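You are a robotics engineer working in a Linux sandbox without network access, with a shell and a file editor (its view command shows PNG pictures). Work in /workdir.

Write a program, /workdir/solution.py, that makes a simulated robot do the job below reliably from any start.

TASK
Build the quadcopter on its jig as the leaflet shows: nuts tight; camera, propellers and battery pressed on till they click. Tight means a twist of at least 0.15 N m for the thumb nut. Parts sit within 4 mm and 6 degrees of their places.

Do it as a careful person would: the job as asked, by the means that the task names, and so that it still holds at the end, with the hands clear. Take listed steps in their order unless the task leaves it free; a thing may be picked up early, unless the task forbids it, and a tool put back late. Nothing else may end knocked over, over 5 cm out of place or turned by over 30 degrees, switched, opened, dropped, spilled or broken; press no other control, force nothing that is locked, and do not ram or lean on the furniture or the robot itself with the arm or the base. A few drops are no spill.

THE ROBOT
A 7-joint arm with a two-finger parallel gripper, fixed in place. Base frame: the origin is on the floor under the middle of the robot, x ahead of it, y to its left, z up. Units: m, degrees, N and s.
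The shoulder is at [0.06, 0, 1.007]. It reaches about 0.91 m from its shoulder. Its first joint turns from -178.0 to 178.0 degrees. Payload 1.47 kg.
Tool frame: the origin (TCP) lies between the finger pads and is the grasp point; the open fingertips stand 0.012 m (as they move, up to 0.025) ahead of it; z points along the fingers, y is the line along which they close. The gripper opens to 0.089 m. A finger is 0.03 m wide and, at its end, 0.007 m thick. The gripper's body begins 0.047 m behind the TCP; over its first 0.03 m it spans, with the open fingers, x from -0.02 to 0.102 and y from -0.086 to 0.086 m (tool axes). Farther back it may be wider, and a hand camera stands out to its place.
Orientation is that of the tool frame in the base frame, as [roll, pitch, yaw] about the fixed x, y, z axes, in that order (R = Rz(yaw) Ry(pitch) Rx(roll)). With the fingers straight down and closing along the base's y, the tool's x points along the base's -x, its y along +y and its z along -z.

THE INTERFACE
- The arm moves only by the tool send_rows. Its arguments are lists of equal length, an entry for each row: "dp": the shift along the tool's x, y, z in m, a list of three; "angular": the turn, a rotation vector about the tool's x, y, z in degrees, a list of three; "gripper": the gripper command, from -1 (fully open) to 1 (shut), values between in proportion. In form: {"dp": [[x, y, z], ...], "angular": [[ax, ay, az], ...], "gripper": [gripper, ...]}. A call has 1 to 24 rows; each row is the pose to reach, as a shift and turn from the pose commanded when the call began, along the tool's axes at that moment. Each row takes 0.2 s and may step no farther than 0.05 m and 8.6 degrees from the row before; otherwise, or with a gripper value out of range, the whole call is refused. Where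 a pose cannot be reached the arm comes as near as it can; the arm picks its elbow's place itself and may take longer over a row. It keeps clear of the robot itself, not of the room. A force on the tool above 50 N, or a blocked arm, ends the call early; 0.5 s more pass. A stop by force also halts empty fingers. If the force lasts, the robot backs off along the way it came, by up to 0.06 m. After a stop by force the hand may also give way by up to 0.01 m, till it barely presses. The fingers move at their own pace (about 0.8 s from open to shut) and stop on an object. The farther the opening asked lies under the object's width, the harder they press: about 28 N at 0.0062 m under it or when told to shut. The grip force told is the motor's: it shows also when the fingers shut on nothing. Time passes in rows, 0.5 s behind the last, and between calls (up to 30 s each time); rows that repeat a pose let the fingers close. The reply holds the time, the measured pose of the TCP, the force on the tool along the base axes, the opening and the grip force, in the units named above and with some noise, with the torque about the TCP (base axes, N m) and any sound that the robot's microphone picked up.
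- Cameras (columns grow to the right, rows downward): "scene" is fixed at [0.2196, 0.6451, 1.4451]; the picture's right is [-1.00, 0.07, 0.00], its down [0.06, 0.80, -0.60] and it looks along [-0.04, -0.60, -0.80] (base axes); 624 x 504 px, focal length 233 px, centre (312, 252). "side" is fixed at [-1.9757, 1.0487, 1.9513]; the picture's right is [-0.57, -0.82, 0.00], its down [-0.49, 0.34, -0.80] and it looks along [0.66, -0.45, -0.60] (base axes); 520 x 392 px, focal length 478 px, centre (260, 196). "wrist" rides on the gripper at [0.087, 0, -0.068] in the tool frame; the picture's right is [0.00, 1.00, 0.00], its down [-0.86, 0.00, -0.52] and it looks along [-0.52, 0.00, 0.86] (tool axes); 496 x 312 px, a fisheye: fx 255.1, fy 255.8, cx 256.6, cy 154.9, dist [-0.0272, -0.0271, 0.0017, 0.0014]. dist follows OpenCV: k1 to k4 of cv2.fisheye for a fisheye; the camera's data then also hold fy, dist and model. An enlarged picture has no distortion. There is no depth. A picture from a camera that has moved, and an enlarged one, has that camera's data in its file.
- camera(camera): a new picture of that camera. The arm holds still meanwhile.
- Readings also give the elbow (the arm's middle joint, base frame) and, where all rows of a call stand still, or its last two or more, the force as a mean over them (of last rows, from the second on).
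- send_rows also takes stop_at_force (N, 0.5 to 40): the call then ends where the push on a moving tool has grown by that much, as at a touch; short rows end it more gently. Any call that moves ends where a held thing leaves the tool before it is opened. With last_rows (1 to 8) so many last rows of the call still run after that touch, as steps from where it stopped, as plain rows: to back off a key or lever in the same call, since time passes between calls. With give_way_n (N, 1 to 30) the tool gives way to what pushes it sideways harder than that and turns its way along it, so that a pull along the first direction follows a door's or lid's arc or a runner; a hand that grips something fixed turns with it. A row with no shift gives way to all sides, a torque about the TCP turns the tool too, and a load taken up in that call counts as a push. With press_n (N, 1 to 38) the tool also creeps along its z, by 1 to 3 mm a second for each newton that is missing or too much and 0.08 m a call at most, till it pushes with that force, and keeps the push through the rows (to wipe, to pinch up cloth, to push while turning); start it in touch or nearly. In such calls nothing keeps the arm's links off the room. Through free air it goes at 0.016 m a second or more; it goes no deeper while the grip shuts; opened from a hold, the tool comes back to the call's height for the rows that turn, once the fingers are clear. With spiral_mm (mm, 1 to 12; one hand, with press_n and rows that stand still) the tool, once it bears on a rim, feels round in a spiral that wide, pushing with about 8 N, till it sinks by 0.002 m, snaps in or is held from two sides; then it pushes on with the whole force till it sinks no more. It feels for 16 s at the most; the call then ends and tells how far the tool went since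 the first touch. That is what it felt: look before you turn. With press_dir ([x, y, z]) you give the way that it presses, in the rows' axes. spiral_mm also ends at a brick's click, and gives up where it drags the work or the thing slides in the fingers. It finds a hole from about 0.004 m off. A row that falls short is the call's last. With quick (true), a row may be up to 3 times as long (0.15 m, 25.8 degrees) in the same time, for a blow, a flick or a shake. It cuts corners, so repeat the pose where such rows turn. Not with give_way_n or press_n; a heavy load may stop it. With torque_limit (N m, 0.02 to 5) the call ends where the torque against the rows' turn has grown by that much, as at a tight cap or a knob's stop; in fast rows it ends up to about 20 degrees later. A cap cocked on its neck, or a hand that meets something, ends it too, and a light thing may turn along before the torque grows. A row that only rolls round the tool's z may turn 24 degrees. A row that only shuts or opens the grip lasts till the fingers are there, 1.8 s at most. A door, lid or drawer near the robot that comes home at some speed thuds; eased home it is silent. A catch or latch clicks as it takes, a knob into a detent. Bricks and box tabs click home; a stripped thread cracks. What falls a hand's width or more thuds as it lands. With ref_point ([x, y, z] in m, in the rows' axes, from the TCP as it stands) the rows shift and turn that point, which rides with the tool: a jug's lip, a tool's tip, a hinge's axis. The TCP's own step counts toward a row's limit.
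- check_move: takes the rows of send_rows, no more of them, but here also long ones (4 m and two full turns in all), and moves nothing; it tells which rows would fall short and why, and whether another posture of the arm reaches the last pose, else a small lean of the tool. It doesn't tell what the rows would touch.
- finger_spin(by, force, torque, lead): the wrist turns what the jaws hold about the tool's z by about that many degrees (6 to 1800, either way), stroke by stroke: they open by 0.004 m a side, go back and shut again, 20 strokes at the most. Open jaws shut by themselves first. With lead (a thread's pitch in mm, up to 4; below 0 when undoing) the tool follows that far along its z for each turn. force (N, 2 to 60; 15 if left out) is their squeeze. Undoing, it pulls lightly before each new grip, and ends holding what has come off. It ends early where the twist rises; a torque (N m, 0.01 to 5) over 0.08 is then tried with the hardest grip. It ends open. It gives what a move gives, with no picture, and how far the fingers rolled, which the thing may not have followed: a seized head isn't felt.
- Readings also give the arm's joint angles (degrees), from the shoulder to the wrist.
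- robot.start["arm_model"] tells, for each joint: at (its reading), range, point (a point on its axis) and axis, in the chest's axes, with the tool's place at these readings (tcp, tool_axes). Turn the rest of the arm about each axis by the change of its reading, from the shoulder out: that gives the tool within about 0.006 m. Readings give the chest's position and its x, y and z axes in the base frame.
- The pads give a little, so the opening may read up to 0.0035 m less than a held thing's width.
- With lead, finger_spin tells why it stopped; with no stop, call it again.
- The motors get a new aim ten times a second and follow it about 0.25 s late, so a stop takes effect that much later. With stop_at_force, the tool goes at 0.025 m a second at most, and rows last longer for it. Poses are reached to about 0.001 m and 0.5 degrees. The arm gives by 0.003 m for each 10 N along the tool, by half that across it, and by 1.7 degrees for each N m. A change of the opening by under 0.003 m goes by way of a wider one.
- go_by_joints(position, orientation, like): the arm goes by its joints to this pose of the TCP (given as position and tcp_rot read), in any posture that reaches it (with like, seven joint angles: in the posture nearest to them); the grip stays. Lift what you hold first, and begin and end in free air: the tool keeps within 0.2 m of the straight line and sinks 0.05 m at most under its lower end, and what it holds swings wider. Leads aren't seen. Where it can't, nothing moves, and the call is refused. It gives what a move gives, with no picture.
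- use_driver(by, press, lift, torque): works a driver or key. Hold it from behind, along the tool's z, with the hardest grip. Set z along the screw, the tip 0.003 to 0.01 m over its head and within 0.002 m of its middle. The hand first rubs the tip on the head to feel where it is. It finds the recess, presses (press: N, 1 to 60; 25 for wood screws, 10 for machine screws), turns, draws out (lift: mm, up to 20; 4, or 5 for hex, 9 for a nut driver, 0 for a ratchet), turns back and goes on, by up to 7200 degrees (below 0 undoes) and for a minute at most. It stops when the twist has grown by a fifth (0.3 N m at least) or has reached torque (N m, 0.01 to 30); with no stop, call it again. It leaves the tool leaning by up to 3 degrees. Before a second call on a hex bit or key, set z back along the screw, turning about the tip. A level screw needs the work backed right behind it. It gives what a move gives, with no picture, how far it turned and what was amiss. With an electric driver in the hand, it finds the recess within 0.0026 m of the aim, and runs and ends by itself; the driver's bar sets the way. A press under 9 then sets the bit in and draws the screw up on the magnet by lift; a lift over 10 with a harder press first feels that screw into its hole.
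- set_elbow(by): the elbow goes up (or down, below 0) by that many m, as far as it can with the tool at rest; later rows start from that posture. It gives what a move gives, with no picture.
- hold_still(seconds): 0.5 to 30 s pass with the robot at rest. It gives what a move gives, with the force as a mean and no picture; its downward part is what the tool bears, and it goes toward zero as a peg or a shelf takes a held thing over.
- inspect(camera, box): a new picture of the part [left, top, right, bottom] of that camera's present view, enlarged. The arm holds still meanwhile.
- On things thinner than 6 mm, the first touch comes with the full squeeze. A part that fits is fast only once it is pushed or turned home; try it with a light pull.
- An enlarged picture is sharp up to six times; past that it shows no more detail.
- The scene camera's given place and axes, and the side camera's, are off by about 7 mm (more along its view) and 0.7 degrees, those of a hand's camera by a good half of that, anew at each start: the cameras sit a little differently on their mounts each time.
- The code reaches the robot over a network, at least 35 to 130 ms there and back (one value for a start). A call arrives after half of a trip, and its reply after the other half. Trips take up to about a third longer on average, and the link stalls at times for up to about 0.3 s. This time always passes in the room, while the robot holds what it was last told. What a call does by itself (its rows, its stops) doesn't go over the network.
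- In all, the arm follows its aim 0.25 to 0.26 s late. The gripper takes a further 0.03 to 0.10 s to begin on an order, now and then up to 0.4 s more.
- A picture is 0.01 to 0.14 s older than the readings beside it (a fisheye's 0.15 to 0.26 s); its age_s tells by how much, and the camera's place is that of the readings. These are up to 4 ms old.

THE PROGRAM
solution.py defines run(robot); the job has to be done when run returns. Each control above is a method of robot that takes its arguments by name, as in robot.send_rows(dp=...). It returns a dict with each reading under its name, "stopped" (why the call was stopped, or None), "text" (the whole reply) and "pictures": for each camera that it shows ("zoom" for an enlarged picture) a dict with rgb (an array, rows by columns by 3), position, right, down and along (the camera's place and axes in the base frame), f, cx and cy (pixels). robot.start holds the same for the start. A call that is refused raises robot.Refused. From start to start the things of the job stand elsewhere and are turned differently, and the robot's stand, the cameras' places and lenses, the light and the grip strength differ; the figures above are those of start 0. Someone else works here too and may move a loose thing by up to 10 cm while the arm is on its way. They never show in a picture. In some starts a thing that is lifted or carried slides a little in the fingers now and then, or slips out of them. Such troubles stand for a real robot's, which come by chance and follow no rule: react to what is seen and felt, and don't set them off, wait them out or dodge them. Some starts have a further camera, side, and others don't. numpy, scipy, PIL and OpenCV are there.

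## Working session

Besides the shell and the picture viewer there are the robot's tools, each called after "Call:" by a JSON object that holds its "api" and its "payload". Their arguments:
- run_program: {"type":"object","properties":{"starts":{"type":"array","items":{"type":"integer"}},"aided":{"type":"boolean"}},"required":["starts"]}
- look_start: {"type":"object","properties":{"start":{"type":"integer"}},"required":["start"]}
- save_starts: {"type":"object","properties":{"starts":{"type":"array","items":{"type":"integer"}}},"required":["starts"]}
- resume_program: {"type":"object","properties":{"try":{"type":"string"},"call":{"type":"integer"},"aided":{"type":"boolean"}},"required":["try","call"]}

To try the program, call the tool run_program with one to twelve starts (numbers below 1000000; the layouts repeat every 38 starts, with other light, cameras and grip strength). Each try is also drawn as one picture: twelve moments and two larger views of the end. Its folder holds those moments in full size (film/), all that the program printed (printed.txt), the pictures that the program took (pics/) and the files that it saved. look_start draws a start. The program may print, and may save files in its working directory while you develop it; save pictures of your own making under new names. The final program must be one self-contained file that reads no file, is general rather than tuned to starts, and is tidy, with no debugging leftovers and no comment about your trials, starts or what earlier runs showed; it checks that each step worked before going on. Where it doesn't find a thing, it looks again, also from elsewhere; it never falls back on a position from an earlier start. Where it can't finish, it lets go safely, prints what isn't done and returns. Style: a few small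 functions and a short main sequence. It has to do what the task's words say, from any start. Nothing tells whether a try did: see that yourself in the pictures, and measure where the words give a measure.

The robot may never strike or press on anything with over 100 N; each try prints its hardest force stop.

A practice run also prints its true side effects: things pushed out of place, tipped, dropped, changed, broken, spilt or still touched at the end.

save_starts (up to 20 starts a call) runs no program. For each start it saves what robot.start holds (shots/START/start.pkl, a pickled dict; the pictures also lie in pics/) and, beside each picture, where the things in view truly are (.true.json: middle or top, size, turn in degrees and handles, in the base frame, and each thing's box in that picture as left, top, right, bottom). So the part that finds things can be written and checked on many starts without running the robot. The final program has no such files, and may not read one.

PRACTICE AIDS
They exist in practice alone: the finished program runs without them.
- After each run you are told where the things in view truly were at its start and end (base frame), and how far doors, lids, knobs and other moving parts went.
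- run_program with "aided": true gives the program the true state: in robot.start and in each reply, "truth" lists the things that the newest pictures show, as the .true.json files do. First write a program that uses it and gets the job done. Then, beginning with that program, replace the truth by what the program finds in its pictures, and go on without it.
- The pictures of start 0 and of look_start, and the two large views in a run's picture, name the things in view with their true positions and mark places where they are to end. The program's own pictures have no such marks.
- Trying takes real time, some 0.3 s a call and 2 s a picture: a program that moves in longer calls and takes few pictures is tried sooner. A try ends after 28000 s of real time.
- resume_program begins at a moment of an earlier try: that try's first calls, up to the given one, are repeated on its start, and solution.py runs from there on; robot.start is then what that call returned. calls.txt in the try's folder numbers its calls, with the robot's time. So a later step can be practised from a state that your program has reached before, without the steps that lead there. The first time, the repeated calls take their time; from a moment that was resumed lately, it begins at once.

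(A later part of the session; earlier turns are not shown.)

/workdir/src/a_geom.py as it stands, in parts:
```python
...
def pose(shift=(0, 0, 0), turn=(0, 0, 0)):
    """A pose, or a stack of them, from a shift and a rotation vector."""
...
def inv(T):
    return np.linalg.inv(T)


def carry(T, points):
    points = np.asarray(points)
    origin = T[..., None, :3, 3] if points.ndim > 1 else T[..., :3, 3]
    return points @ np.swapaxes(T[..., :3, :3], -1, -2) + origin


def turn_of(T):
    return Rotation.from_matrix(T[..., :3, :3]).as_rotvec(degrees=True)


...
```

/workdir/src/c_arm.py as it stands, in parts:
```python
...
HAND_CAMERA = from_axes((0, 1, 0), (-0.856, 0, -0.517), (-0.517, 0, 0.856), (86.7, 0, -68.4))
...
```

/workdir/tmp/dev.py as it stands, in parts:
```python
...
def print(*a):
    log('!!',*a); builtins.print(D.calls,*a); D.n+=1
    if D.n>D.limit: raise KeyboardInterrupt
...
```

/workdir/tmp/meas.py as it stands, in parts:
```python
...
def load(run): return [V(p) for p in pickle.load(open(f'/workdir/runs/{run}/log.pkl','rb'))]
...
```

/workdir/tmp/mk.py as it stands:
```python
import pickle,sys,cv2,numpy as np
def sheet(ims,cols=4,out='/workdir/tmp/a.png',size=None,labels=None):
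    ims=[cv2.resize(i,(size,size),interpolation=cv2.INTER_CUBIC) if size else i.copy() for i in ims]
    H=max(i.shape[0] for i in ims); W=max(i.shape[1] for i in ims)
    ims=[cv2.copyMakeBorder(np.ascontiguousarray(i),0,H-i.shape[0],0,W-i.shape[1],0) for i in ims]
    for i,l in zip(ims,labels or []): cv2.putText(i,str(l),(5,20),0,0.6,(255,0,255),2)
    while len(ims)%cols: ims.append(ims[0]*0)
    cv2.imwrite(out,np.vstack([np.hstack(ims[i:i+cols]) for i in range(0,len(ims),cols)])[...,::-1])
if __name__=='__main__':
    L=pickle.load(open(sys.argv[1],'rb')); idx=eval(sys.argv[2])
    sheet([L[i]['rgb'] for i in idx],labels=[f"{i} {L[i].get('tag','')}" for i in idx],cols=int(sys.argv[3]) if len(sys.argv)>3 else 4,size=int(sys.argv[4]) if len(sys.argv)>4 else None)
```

```bash
cd /workdir/tmp && cat > u7.py <<'E'
from lib import *
from scipy.optimize import least_squares
for s in (2,4):
    rec,J,X,am=pickle.load(open(f'../runs/012_start{s}/rec.pkl','rb'))
    tool=np.array([r['tool'] for r in rec]); cam=np.array([r['cam'] for r in rec]); seen=np.array([r['seen'] for r in rec]); q=np.array([r['q'] for r in rec])
    d=cam[:,:3,3]-tool[:,:3,3]
    A=np.concatenate([tool[:,:3,:3],np.tile(np.eye(3),(len(rec),1,1))],2).reshape(-1,6); x=np.linalg.lstsq(A,d.ravel(),rcond=None)[0]
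    print('start',s,'cam in tool',x[:3],'base offset',x[3:],'res',(A@x-d.ravel()).reshape(-1,3).std(0))
    rel=inv(tool)@cam; m=rel[0]; print(' rot rel std',turn_of(inv(m)@rel).std(0),'mean',turn_of(inv(HAND_CAMERA)@rel).mean(0))
    at0=np.array(am['at']); P0=np.array(am['point'])*1000+[0,0,1007.1]; A0=np.array(am['axis'])
    def axes(qq):
        T=np.eye(4); out=[]
        for k in range(7):
            out.append((carry(T,P0[k]),T[:3,:3]@A0[k])); T=T@pose(P0[k])@pose(turn=A0[k]*(qq[k]-at0[k]))@pose(-P0[k])
        return out
    AX=[axes(qq) for qq in q]
    pts=np.array([[60,60,5],[-60,60,5],[60,-60,5],[-60,-60,5.]])
    def res(p,base,mode):
        Xc=pose(p[:3],p[3:6]); Jj=J@pose(p[6:9],p[9:12]*(1 if 'tilt' in mode else np.array([0,0,1]))); out=[]
        for i in range(len(rec)):
            C=base[i]@Xc
            if 'joint' in mode:
                for k in (6,5,4,3,2,1): C=pose(AX[i][k][0])@pose(turn=AX[i][k][1]*p[12+k])@pose(-AX[i][k][0])@C
            S=seen[i].copy()
            if 'scale' in mode: S[:3,3]*=1+p[19]/100
            a=carry(S,pts*(1+p[19]/100*('scale' in mode))); b=carry(inv(C)@Jj,pts*(1+p[19]/100*('scale' in mode)))
            out+=[((a[:,:2]/a[:,2:]-b[:,:2]/b[:,2:])*a[:,2:]).ravel()]
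        return np.concatenate(out+[p*1e-3])
    for name,base in (('cam',cam),('tool',tool@HAND_CAMERA)):
        for mode in ('','scale','tilt','joint','joint tilt','joint tilt scale'):
            r=least_squares(res,np.zeros(20),args=(base,mode),loss='soft_l1',f_scale=.3); e=r.fun[:-20].reshape(len(rec),-1)
            print('  %-4s %-16s rms %.3f worst %.2f'%(name,mode,e.std(),np.sqrt((e**2).mean(1)).max()),'X',r.x[:6],'J',(J@pose(r.x[6:9]))[:3,3],r.x[9:11],'q',r.x[13:19] if 'joint' in mode else '',r.x[19].round(2))
E
python u7.py
```

```text
start 2 cam in tool [ 86.6    0.02 -67.86] base offset [ 0.63 -0.65  0.47] res [0.15 0.18 0.14]
 rot rel std [0.03 0.04 0.03] mean [-0.02 -0.03  0.06]
  cam                   rms 0.158 worst 0.34 X [ 1.66 -2.75 -4.42 -0.02  0.35  0.19] J [463.78 328.04 748.54] [0. 0.] q  0.0
  cam  scale            rms 0.153 worst 0.34 X [ 1.73 -2.73 -4.24 -0.01  0.34  0.18] J [463.78 328.03 748.55] [-0.  0.] q  -0.11
  cam  tilt             rms 0.153 worst 0.34 X [ 1.65 -2.76 -4.41 -0.03  0.35  0.19] J [463.78 328.05 748.55] [ 0.08 -0.07] q  0.0
  cam  joint            rms 0.152 worst 0.32 X [ 8.71 -2.43 -4.14 -0.03 -1.94  3.97] J [463.95 328.29 748.63] [0. 0.] q [-0.    0.02 -0.02 -0.01  0.   -4.41] 0.0
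  cam  joint tilt       rms 0.146 worst 0.30 X [ 7.55 -2.51 -4.23 -0.03 -1.56  3.36] J [463.99 328.13 748.64] [ 0.1  -0.05] q [-0.01  0.   -0.02 -0.01  0.   -3.68] 0.0
  cam  joint tilt scale rms 0.142 worst 0.30 X [ 8.7  -2.38 -4.05 -0.03 -1.93  3.95] J [463.96 328.08 748.65] [ 0.09 -0.05] q [-0.   -0.   -0.01 -0.01  0.01 -4.39] -0.1
  tool                  rms 0.171 worst 0.36 X [ 1.85 -2.72 -4.2  -0.02  0.29  0.24] J [463.21 328.73 748.3 ] [0. 0.] q  0.0
  tool scale            rms 0.170 worst 0.36 X [ 1.87 -2.72 -4.16 -0.02  0.28  0.24] J [463.2  328.73 748.3 ] [-0. -0.] q  -0.02
  tool tilt             rms 0.168 worst 0.36 X [ 1.85 -2.72 -4.19 -0.02  0.29  0.24] J [463.2  328.74 748.3 ] [ 0.07 -0.03] q  0.0
  tool joint            rms 0.170 worst 0.39 X [-0.79 -2.69 -4.27 -0.01  1.14 -1.17] J [463.18 328.67 748.4 ] [-0. -0.] q [-0.   -0.01 -0.    0.01  0.01  1.64] 0.0
  tool joint tilt       rms 0.168 worst 0.38 X [-1.43 -2.66 -4.29 -0.01  1.35 -1.51] J [463.21 328.55 748.4 ] [ 0.07 -0.05] q [-0.   -0.02  0.    0.01  0.01  2.04] 0.0
  tool joint tilt scale rms 0.167 worst 0.38 X [-1.14 -2.66 -4.25 -0.01  1.25 -1.36] J [463.2  328.53 748.4 ] [ 0.07 -0.05] q [-0.   -0.02  0.    0.01  0.01  1.86] -0.03
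start 4 cam in tool [ 86.61  -0.03 -67.79] base offset [-0.41  0.62  0.42] res [0.18 0.11 0.15]
 rot rel std [0.04 0.06 0.03] mean [-0.02  0.06 -0.12]
  cam                   rms 0.198 worst 0.42 X [ 0.68 -0.68  5.47 -0.58  0.57  0.04] J [ 459.37 -144.35  748.67] [0. 0.] q  0.0
  cam  scale            rms 0.198 worst 0.42 X [ 0.68 -0.68  5.45 -0.58  0.57  0.04] J [ 459.37 -144.35  748.67] [-0. -0.] q  0.01
  cam  tilt             rms 0.196 worst 0.41 X [ 0.69 -0.68  5.48 -0.58  0.57  0.04] J [ 459.38 -144.34  748.68] [ 0.05 -0.04] q  0.0
  cam  joint            rms 0.152 worst 0.37 X [ 3.8  -0.75  5.68 -0.61 -0.56  1.95] J [ 459.68 -143.96  748.52] [-0.  0.] q [ 0.04  0.03 -0.03  0.07  0.   -2.26] 0.0
  cam  joint tilt       rms 0.151 worst 0.36 X [ 3.78 -0.76  5.69 -0.61 -0.55  1.93] J [ 459.65 -143.95  748.47] [ 0.03 -0.02] q [ 0.04  0.03 -0.03  0.07  0.   -2.24] 0.0
  cam  joint tilt scale rms 0.150 worst 0.34 X [ 3.59 -0.77  5.74 -0.61 -0.49  1.82] J [ 459.61 -143.94  748.42] [ 0.02 -0.03] q [ 0.05  0.03 -0.03  0.07  0.   -2.11] -0.04
  tool                  rms 0.159 worst 0.35 X [ 0.63 -1.22  6.05 -0.66  0.62  0.01] J [ 460.01 -145.04  748.21] [0. 0.] q  0.0
  tool scale            rms 0.159 worst 0.35 X [ 0.62 -1.21  6.02 -0.66  0.62  0.01] J [ 460.01 -145.03  748.2 ] [-0. -0.] q  0.02
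  tool tilt             rms 0.157 worst 0.35 X [ 0.63 -1.21  6.07 -0.66  0.62  0.01] J [ 460.01 -145.03  748.21] [ 0.07 -0.02] q  0.0
  tool joint            rms 0.156 worst 0.34 X [-3.92 -1.14  6.07 -0.65  2.23 -2.61] J [ 460.08 -145.06  748.21] [0. 0.] q [ 0.03  0.   -0.03  0.    0.02  3.08] 0.0
  tool joint tilt       rms 0.154 worst 0.34 X [-4.2  -1.13  6.1  -0.65  2.33 -2.77] J [ 460.11 -145.06  748.25] [ 0.08 -0.02] q [ 0.03  0.   -0.03  0.    0.01  3.26] 0.0
  tool joint tilt scale rms 0.153 worst 0.34 X [-4.05 -1.13  6.06 -0.65  2.28 -2.68] J [ 460.13 -145.06  748.28] [ 0.08 -0.01] q [ 0.02  0.   -0.03 -0.    0.01  3.16] 0.03
```

```bash
cd /workdir; ls; wc -l src/*.py tmp/dev.py; cat build.py; cat src/a_geom.py src/b_parts.py
```

```text
build.py
pics
runs
shots
solution.py
src
start0
tmp
  194 src/a_geom.py
  158 src/b_parts.py
  251 src/c_arm.py
  258 src/d_vision.py
  246 src/e_bench.py
  132 src/f_grips.py
  239 src/g_hands.py
   93 src/h_job.py
   92 tmp/dev.py
 1663 total
"""build.py [final | dev [STATE.pkl] [extra.py]]"""
import sys,glob,base64,zlib
src=''.join(open(f).read() for f in sorted(glob.glob('/workdir/src/*.py')))
if sys.argv[1:2]!=['final']:
    state=[a for a in sys.argv[1:] if a.endswith('.pkl')]
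    src+='\nSTATE=%r\n'%(base64.b64encode(zlib.compress(open(state[0],'rb').read())) if state else None)+open('/workdir/tmp/dev.py').read()
    for a in sys.argv[1:]:
        if a.endswith('.py'): src+='\n'+open(a).read()
if sys.argv[1:2]!=['final']: src="import os\nos.environ['OPENBLAS_NUM_THREADS']=os.environ['OMP_NUM_THREADS']='1'\n"+src+'\ncv2.setNumThreads(1)\n'
compile(src,'solution.py','exec'); open('/workdir/solution.py','w').write(src); print(len(src.splitlines()),'lines')
import functools
import itertools
import math
import re
from collections import namedtuple

import cv2
import numpy as np
import scipy.linalg
from scipy.spatial import ConvexHull, cKDTree
from scipy.spatial.transform import Rotation

UP = np.array([0.0, 0.0, 1.0])
FLIP = np.diag([1.0, -1, -1, 1])
COLOURS = ["any", "table", "tan", "black", "grey", "white", "steel", "navy",
           "red", "orange", "gold", "brass", "yellow", "green", "teal", "blue", "purple"]


# ---------------------------------------------------------------- poses (4 x 4, mm and degrees)

def unit(v):
    return v / np.maximum(np.linalg.norm(v, axis=-1, keepdims=True), 1e-9)


def wrap(angle):
    return (angle + 180) % 360 - 180


def pose(shift=(0, 0, 0), turn=(0, 0, 0)):
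    """A pose, or a stack of them, from a shift and a rotation vector."""
    shift, turn = np.broadcast_arrays(np.asarray(shift, float), np.asarray(turn, float))
    T = np.tile(np.eye(4), shift.shape[:-1] + (1, 1))
    T[..., :3, :3] = Rotation.from_rotvec(np.radians(turn)).as_matrix()
    T[..., :3, 3] = shift
    return T


def at(x=0.0, y=0.0, z=0.0, yaw=0.0):
    return pose((x, y, z), (0, 0, yaw))


def from_axes(x, y, z, origin):
    return np.vstack([np.column_stack([x, y, z, origin]), [0, 0, 0, 1]])


def inv(T):
    return np.linalg.inv(T)


def carry(T, points):
    points = np.asarray(points)
    origin = T[..., None, :3, 3] if points.ndim > 1 else T[..., :3, 3]
    return points @ np.swapaxes(T[..., :3, :3], -1, -2) + origin


def turn_of(T):
    return Rotation.from_matrix(T[..., :3, :3]).as_rotvec(degrees=True)


def shifted(T, shift):
    T = T.copy()
    T[..., :3, 3] += shift
    return T


def bearing(v):
    return np.degrees(np.arctan2(v[..., 1], v[..., 0]))


def tilt_of(T):
    return np.degrees(np.arccos(np.clip(T[..., 2, 2], -1, 1)))


# ---------------------------------------------------------------- shapes made of convex solids

class Solid:
    """The convex hull of some corners, in one colour."""

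    def __init__(self, colour, corners):
        self.colour = colour
        _, first = np.unique(np.round(corners, 6), axis=0, return_index=True)
        self.corners = np.asarray(corners, float)[np.sort(first)]
        hull = ConvexHull(self.corners)
        self.planes = np.unique(np.round(hull.equations, 6), axis=0)
        self.middle = (self.corners.min(0) + self.corners.max(0)) / 2
        self.radius = np.linalg.norm(self.corners - self.middle, axis=1).max()
        edges = {}
        for face, others, plane in zip(hull.simplices, hull.neighbors, hull.equations):
            for k, other in enumerate(others):
                if plane[:3] @ hull.equations[other, :3] < 0.9999:
                    edges[tuple(sorted(np.delete(face, k)))] = plane[:3], hull.equations[other, :3]
        self.edges = np.array([[*self.corners[list(e)], *edges[e]] for e in sorted(edges)])

    def moved(self, T):
        return Solid(self.colour, carry(T, self.corners))


def block(colour, x, y, length, width, z0, z1, r=0.0, bevel=0.0, under=0.0):
    """An upright block with corners rounded by r, and bevels at its top and under it."""
    count = 32 if r > 8 else 24 if r > 2.6 else 12
    a = (np.arange(count) + 0.5) * 2 * math.pi / count
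    way = np.column_stack([np.cos(a), np.sin(a)]) / math.cos(0.75 * math.pi / count)
    corners = []
    for z, inset in ((z0, under), (z0 + under, 0), (z1 - bevel, 0), (z1, bevel)):
        arc = max(r - inset, 0)
        ring = np.sign(way) * (np.array([length, width]) / 2 - inset - arc) + arc * way
        corners += [(x + u, y + v, z) for u, v in ring]
    return Solid(colour, corners)


def disc(colour, x, y, diameter, z0, z1, bevel=0.0, under=0.0):
    return block(colour, x, y, diameter, diameter, z0, z1, diameter / 2, bevel, under)


def hole(x, y, diameter, z):
    return disc("any", x, y, diameter, z, z + 0.02)


def patch(colour, outline, z):
    return Solid(colour, [(x, y, z + dz) for x, y in outline for dz in (0, 0.03)])


def first_hit(solids, origin, rays):
    """How far along each unit ray the first solid lies, and which one it is (-1 for none)."""
    depth, index = np.full(len(rays), np.inf), np.full(len(rays), -1)
    for k, solid in enumerate(solids):
        to = solid.middle - origin
        near = np.flatnonzero((rays @ to) ** 2 > to @ to - solid.radius ** 2)
        if len(near):
            slope = rays[near] @ solid.planes[:, :3].T
            t = -(solid.planes @ [*origin, 1]) / np.where(slope == 0, 1e-12, slope)
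            enter = np.where(slope < 0, t, 0).max(1)
            hit = (enter < np.where(slope < 0, np.inf, t).min(1)) & (enter < depth[near])
            depth[near[hit]], index[near[hit]] = enter[hit], k
    return depth, index


class Shape:
    """Solids in one frame, with points spread along their edges."""
    WAYS = unit(np.array([w for w in itertools.product(range(-2, 3), repeat=3) if max(map(abs, w)) == 2], float))

    def __init__(self, solids):
        self.solids = solids
        self.colours = np.array([COLOURS.index(s.colour) for s in solids] + [0])
        self.corners = np.vstack([s.corners for s in solids])
        self.low, self.high = self.corners.min(0), self.corners.max(0)
        self.middle = (self.low + self.high) / 2
        self.radius = np.linalg.norm(self.corners - self.middle, axis=1).max()
        edges = np.vstack([s.edges for s in solids])
        length = np.linalg.norm(edges[:, 1] - edges[:, 0], axis=1)
        reach = np.cumsum(length)
        marks = np.arange(0.3, reach[-1], math.sqrt(self.radius) / 5)
        k = np.searchsorted(reach, marks)
        self.along = unit(edges[k, 1] - edges[k, 0])
        self.points = edges[k, 1] - self.along * (reach[k] - marks)[:, None]
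        self.normals = edges[k, 2:]
        _, few = np.unique(np.round(self.points / 3), axis=0, return_index=True)
        self.skin = self.points[few]
        self.pairs = np.zeros((len(self.WAYS), 2, 96, 3), np.float32)
        self.pair_colours = np.zeros((len(self.WAYS), 96), int)

    def outline(self, eye):
        """The edge points seen from the eye: index, outward direction, and the colours inside and outside."""
        to = self.points - eye
        facing = np.einsum("nij,nj->ni", self.normals, to) < 0
        sharp = np.sum(self.normals[:, 0] * self.normals[:, 1], 1) < 0.8
        k = np.flatnonzero((facing[:, 0] != facing[:, 1]) | (facing[:, 0] & sharp))
        out = unit(np.cross(self.along[k], to[k]))
        out *= np.sign(np.sum(out * self.normals[k].sum(1), 1))[:, None]
        depth, hit = first_hit(self.solids, eye, unit(np.vstack([to[k] - 0.15 * out, to[k] + 0.15 * out])))
        inside, outside = self.colours[hit].reshape(2, -1)
        seen = depth[len(k):] > np.linalg.norm(to[k], axis=1) - 0.6
        seen &= (np.abs(np.sum(self.along[k] * unit(to[k]), 1)) < 0.97) & (inside + outside > 0)
        seen &= (inside != outside) | (inside != COLOURS.index("black"))
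        flip = inside == 0
        out[flip] *= -1
        return k[seen], out[seen], np.where(flip, outside, inside)[seen], np.where(flip, 0, outside)[seen]

    def pairs_from(self, eyes):
        """For each eye, pairs of points on both sides of the colour borders, and the colour on the inner side."""
        ways = np.argmax((eyes - self.middle) @ self.WAYS.T, 1)
        for way in set(ways[self.pair_colours[ways, 0] == 0]):
            eye = self.middle + (200 + 3 * self.radius) * self.WAYS[way]
            k, out, inside, outside = self.outline(eye)
            pick = np.flatnonzero(inside != outside)
            pick = pick[np.arange(96) * 37 % 96 * len(pick) // 96]
            points, out, inside = self.points[k[pick]], out[pick], inside[pick]
            span = (0.12 + np.arange(96) * 0.618 % 1 * 0.4) * math.sqrt(self.radius)
            for side, sign in enumerate((-1, 1)):
                _, hit = first_hit(self.solids, eye, unit(points + sign * span[:, None] * out - eye))
                fitting = (self.colours[hit] == inside) == (sign < 0)
                self.pairs[way, side] = points + sign * np.where(fitting, span, 0.6)[:, None] * out
            self.pair_colours[way] = inside
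        return ways


# ---------------------------------------------------------------- the kit (x to the front, z up from a part's underside)

SIGNS = (-1, 1)
CORNERS = list(itertools.product(SIGNS, SIGNS))
ALL_ROUND = range(0, 360, 15)
ACROSS, ALONG = (0, 180), (90, 270)

# Two opposite faces: their middle, the headings they run along, their distance, length and height,
# how much they are liked for a grip, and how far past them the fingertips may reach.
Faces = namedtuple("Faces", "middle headings width length height merit past", defaults=[0, 4])


class Kind:
    """A sort of thing: its shape, the colour it is found by, how it may lie and where it may be held."""

    def __init__(self, name, solids, key, faces=(), turns=1, rests=(), loose=1.0, ground=None):
        self.name, self.shape, self.key, self.faces = name, Shape(solids), key, faces
        self.loose, self.ground = loose, ground
        self.rests = [np.eye(4)] * max(2 * len(rests), 1) + [pose(turn=turn) for turn in rests]
        self.twins = pose(turn=np.outer(np.arange(turns) * 360 / turns, UP))

    def unrest(self, poses):
        """A small penalty for leaning away from the ways in which the thing lies by itself."""
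        ups = np.array([R[2, :3] for R in self.rests])
        if len(self.twins) > 2:
            off = np.abs(np.arccos(np.clip(poses[:, 2, 2:3], -1, 1)) - np.arccos(ups[:, 2]))
        else:
            off = np.arccos(np.clip(poses[:, 2, :3] @ ups.T, -1, 1))
        return (0.07 * off + 0.3 * np.maximum(off - 0.45, 0) + 0.02 * (ups[:, 2] < 1)).min(1)

    def apart(self, A, B):
        """How far the points of the thing lie apart in two poses, on average."""
        points = self.shape.skin[::5]
        return np.linalg.norm(carry(A @ self.twins, points) - carry(B, points), axis=2).mean(1).min()


class Thing:
    def __init__(self, kind, T, loose=True):
        self.kind, self.shape, self.T, self.loose, self.parked = kind, kind.shape, T, loose, False

    @property
    def middle(self):
        return carry(self.T, self.shape.middle)

    @property
    def skin(self):
        return carry(self.T, self.shape.skin)


def wall(colour, x, y, yaw, length, thickness, z0, z1, lead):
    """A guide wall whose inner face stands at x, y and has a lead-in at its top."""
    section = (0, z0), (thickness, z0), (thickness, z1), (lead, z1), (0, z1 - 1.3 * lead)
    return Solid(colour, carry(at(x, y, 0, yaw), [(u, s * length / 2, z) for s in SIGNS for u, z in section]))


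def board(name, colour, extras):
    solids = [block(colour, 0, 0, 41, 41, 3.2, 4.8, r=3), *extras,
              *[block("any", 0, 18 * s, 16, 5, 4.8, 8) for s in SIGNS],
              *[disc("brass", 15.25 * a, 15.25 * b, 7.5, 0, 8) for a, b in CORNERS],
              *[hole(15.25 * a, 15.25 * b, 4.5, 8) for a, b in CORNERS]]
    return Kind(name, solids, colour, [Faces((0, 0, 4.5), ACROSS, 41, 34, 3)], loose=0.5)


def motor_arm(colour):
    solids = [block("black", -50.2, 0, 80.5, 14, 0, 6, r=2), disc("black", 0, 0, 27.6, 0, 6),
              disc("steel", 0, 0, 22, 6, 9.4), disc(colour, 0, 0, 24, 9.4, 20.1, bevel=0.8),
              disc("steel", 0, 0, 4, 20.1, 30, bevel=0.8), block("white", -47.5, 0, 5, 8, 6, 8.5),
              hole(-84.5, 0, 4.3, 6), hole(-66.5, 0, 4.3, 6)]
    faces = [Faces((x, 0, 3), ACROSS, 14, 40, 6, (x + 33) / 100) for x in (-33, -44, -60)]
    faces += [Faces((0, 0, 14.5), ALL_ROUND, 24, 2, 10, -0.3)]
    return Kind(f"{colour} motor arm", solids, colour, faces, rests=[(95, 0, 0), (-95, 0, 0)])


def propeller(colour, pitch):
    outline = (5, 2.5), (10, 4.8), (16, 6.6), (23, 7.5), (30, 7.1), (37, 6.3), (43, 5), (48, 2)
    blade = carry(pose((0, 0, 4.4), (pitch, 0, 0)), [(x, a * y, b / 2) for x, y in outline for a, b in CORNERS])
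    solids = [disc(colour, 0, 0, 13.9, 0, 8.6), hole(0, 0, 5.4, 8.6),
              Solid(colour, blade), Solid(colour, blade * [-1, -1, 1])]
    return Kind(f"{colour} propeller", solids, colour, [Faces((0, 0, 4.3), ACROSS, 14, 2, 8.6)], turns=2)


JIG = Kind("jig", [
    block("grey", 6, 0, 195, 195, -8, 0, bevel=0.5), block("blue", 11, 0, 122, 40, 0, 9.5),
    patch("yellow", [(88, 15.6), (88, -15.6), (101.8, 0)], 0),
    wall("blue", 80.4, 0, 0, 24, 4, 0, 14.7, 1.5), wall("blue", -58.4, 0, 180, 24, 4, 0, 14.7, 1.5),
    *[wall("blue", 8 + 58 * a, 29.4 * b, 90 * b, 10, 4, 0, 14.7, 1.5) for a, b in CORNERS],
    *[disc("blue", 66 * a, 76 * b, 22, 0, 12.5, bevel=0.4) for a, b in CORNERS]], "blue", loose=0, ground="grey")
CARDS = [
    Kind("arm card", [
        block("tan", 0, 0, 270, 255, 0, 6),
        *[disc("black", x, 65 * s, 3.3, 6, 14) for x in (-100, -35) for s in SIGNS],
        *[block("black", x, 65 * s + y, 10, width, 6, 15.5) for x in (40, 105) for s in SIGNS
          for y, width in ((-22, 6), (38, 20))]], "tan", loose=0),
    Kind("plate card", [
        block("tan", 0, 0, 309, 247, 0, 6),
        *[disc("black", 125, y, 4, 6, 15) for y in (-95, -45, 15, 75)],
        *[block("black", x, y, 8, width, 6, 15.3) for x in (-107, -43) for y, width in ((-89.5, 40), (-3.5, 28), (77, 26))],
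        *[block("tan", 52, y, 22, 22, 6, 12) for y in (-92, -20)]], "tan", loose=0)]

BOTTOM = Kind("bottom plate", [
    block("black", 11, 0, 138, 58, 0, 3, r=7.5),
    *[disc("steel", x * a, y * b, 3, 3, 8.6, bevel=0.6) for x, y in ((12, 11), (23.55, 24.8)) for a, b in CORNERS],
    *[disc("steel", 44 * s, 0, 5, 3, 49, bevel=1) for s in SIGNS],
    *[wall("orange", 68, 9.9 * s, 90 * s, 18, 2.7, 3, 10.8, 1) for s in SIGNS],
    *[wall("orange", 68 + 10.2 * s, 0, 90 - 90 * s, 18, 1.7, 3, 7.8, 0.8) for s in SIGNS]], "orange",
    [*[Faces((x, 0, 1.5), ACROSS, 58, 40, 3, -abs(x - 11) / 100) for x in (11, -8, 32)],
     Faces((44, 0, 31), ALL_ROUND, 5, 2, 34, -0.5), Faces((-44, 0, 31), ALL_ROUND, 5, 2, 34, -0.8)])
CLAMP = Kind("clamp plate", [
    block("grey", 0, 0, 108, 44, 0, 3, r=5.2), *[hole(44 * s, 0, 5.6, 3) for s in SIGNS],
    *[disc("steel", 15.25 * a, 15.25 * b, 3, 3, 21.8, bevel=1) for a, b in CORNERS]], "grey",
    [*[Faces((x, 0, 1.5), ACROSS, 44, 40, 3, -abs(x) / 100) for x in (0, -18, 18, -34, 34)],
     *[Faces((15.25 * s, 0, 12), ACROSS, 33.5, 2, 16, -0.6) for s in SIGNS],
     *[Faces((0, 15.25 * s, 12), ALONG, 33.5, 2, 16, -0.6) for s in SIGNS]], turns=2)
TOP = Kind("top plate", [
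    block("black", 0, 0, 116, 42, 0, 3, r=7.2), *[hole(44 * s, 0, 5.7, 3) for s in SIGNS],
    *[wall("orange", 0, 15.35 * s, 90 * s, 36, 3.1, 3, 9, 1.2) for s in SIGNS],
    *[wall("orange", 27.35 * s, 0, 90 - 90 * s, 20, 3.1, 3, 6.5, 1) for s in SIGNS]], "orange",
    [Faces((0, 0, 1.5), ACROSS, 42, 40, 3), Faces((0, 0, 6), ACROSS, 37, 36, 6, -0.3)], turns=2)
SPEED_BOARD = board("speed controller", "green", [
    disc("navy", 0, 0, 7, 0, 13.7).moved(pose((-19.8, 0, 4.8), (0, -90, 0))),
    *[block("black", 9 * a, 6 * b, 5.7, 4.5, 4.8, 5.7) for a in (-1, 0, 1) for b in (-1.5, -0.5, 0.5, 1.5)]])
FLIGHT_BOARD = board("flight controller", "purple", [
    block("black", -4, 0, 12.2, 12.2, 4.8, 5.8), block("steel", 6, 0, 4, 4, 4.8, 4.85),
    patch("steel", [(7.8, 6.3), (7.8, -6.3), (16.2, 0)], 4.8)])
ARMS = {colour: motor_arm(colour) for colour in ("yellow", "red")}
PROPELLERS = {"yellow": propeller("yellow", -20), "red": propeller("red", 20)}
CAMERA = Kind("camera", [
    block("white", 0, 0, 18, 19, 0, 20, r=0.9, bevel=0.5, under=0.5),
    disc("black", 0, 0, 12.2, 8, 18, bevel=0.5).moved(pose((0, 0, 12.6), (0, 90, 0)))], "white",
    [Faces((0, 0, 10), ACROSS, 19, 16, 18)])
SLEEVE = Kind("sleeve", [disc("teal", 0, 0, 11.9, 0, 23.8), hole(0, 0, 6.7, 23.8)], "teal",
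              [Faces((0, 0, 12), ALL_ROUND, 12, 2, 23)], turns=12, rests=[(90, 0, 0)])
NUT = Kind("thumb nut", [disc("gold", 0, 0, 13.5, 0, 4.2), disc("gold", 0, 0, 23.8, 4.2, 13), hole(0, 0, 5.7, 13)],
           "gold", [Faces((0, 0, 8.6), ALL_ROUND, 24, 2, 8.6, past=-0.8)], turns=12, rests=[(50, 0, 0)])
BATTERY = Kind("battery", [block("blue", 0, 0, 54, 30, 0, 23.6, r=2, bevel=1.2, under=1.2)], "blue",
               [Faces((0, 0, 12), ACROSS, 30, 48, 20), Faces((0, 0, 12), ALONG, 54, 26, 20, -0.3)], turns=2)

# The leaflet's steps: a part's seat on the bottom plate, the step whose part carries it, how far it is guided
# there, from how high it may slide home by itself, how high it may stand before it is made fast, and how that is done.
Step = namedtuple("Step", "kind seat host guided drop snug fix", defaults=[0, 1.2, None])
ON_JIG = at(z=9.5)
MOTORS = [(colour, at(66.3 * a, 75.8 * b, 3, math.degrees(math.atan2(13.8 * b, 11.55 * a))))
          for colour, a, b in (("yellow", -1, -1), ("red", -1, 1), ("red", 1, -1), ("yellow", 1, 1))]
STEPS = [Step(BOTTOM, at(), None, 5.2),
         *[Step(ARMS[colour], seat, 0, 5.6) for colour, seat in MOTORS],
         Step(CLAMP, at(z=9), 0, 40, 4),
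         Step(SPEED_BOARD, at(z=12), 5, 19, 3),
         Step(FLIGHT_BOARD, at(z=20), 5, 11, 3),
         Step(CAMERA, at(68, 0, 3), 0, 7.8, 0, 3.5, "click"),
         *[Step(SLEEVE, at(44 * s, 0, 12), 0, 37, 12) for s in SIGNS],
         Step(TOP, at(z=36), 0, 13, 3),
         *[Step(NUT, at(44 * s, 0, 39), 0, 10, 0, 11, "screw") for s in SIGNS],
         *[Step(PROPELLERS[colour], seat @ at(z=20.1), 1 + k, 10, 0, 6, "click") for k, (colour, seat) in enumerate(MOTORS)],
         Step(BATTERY, at(z=39), 11, 6, 0, 3, "click")]
SEARCH_ORDER = [SPEED_BOARD, FLIGHT_BOARD, BOTTOM, TOP, BATTERY, SLEEVE, NUT, *ARMS.values(), *PROPELLERS.values(),
                CLAMP, CAMERA]
```

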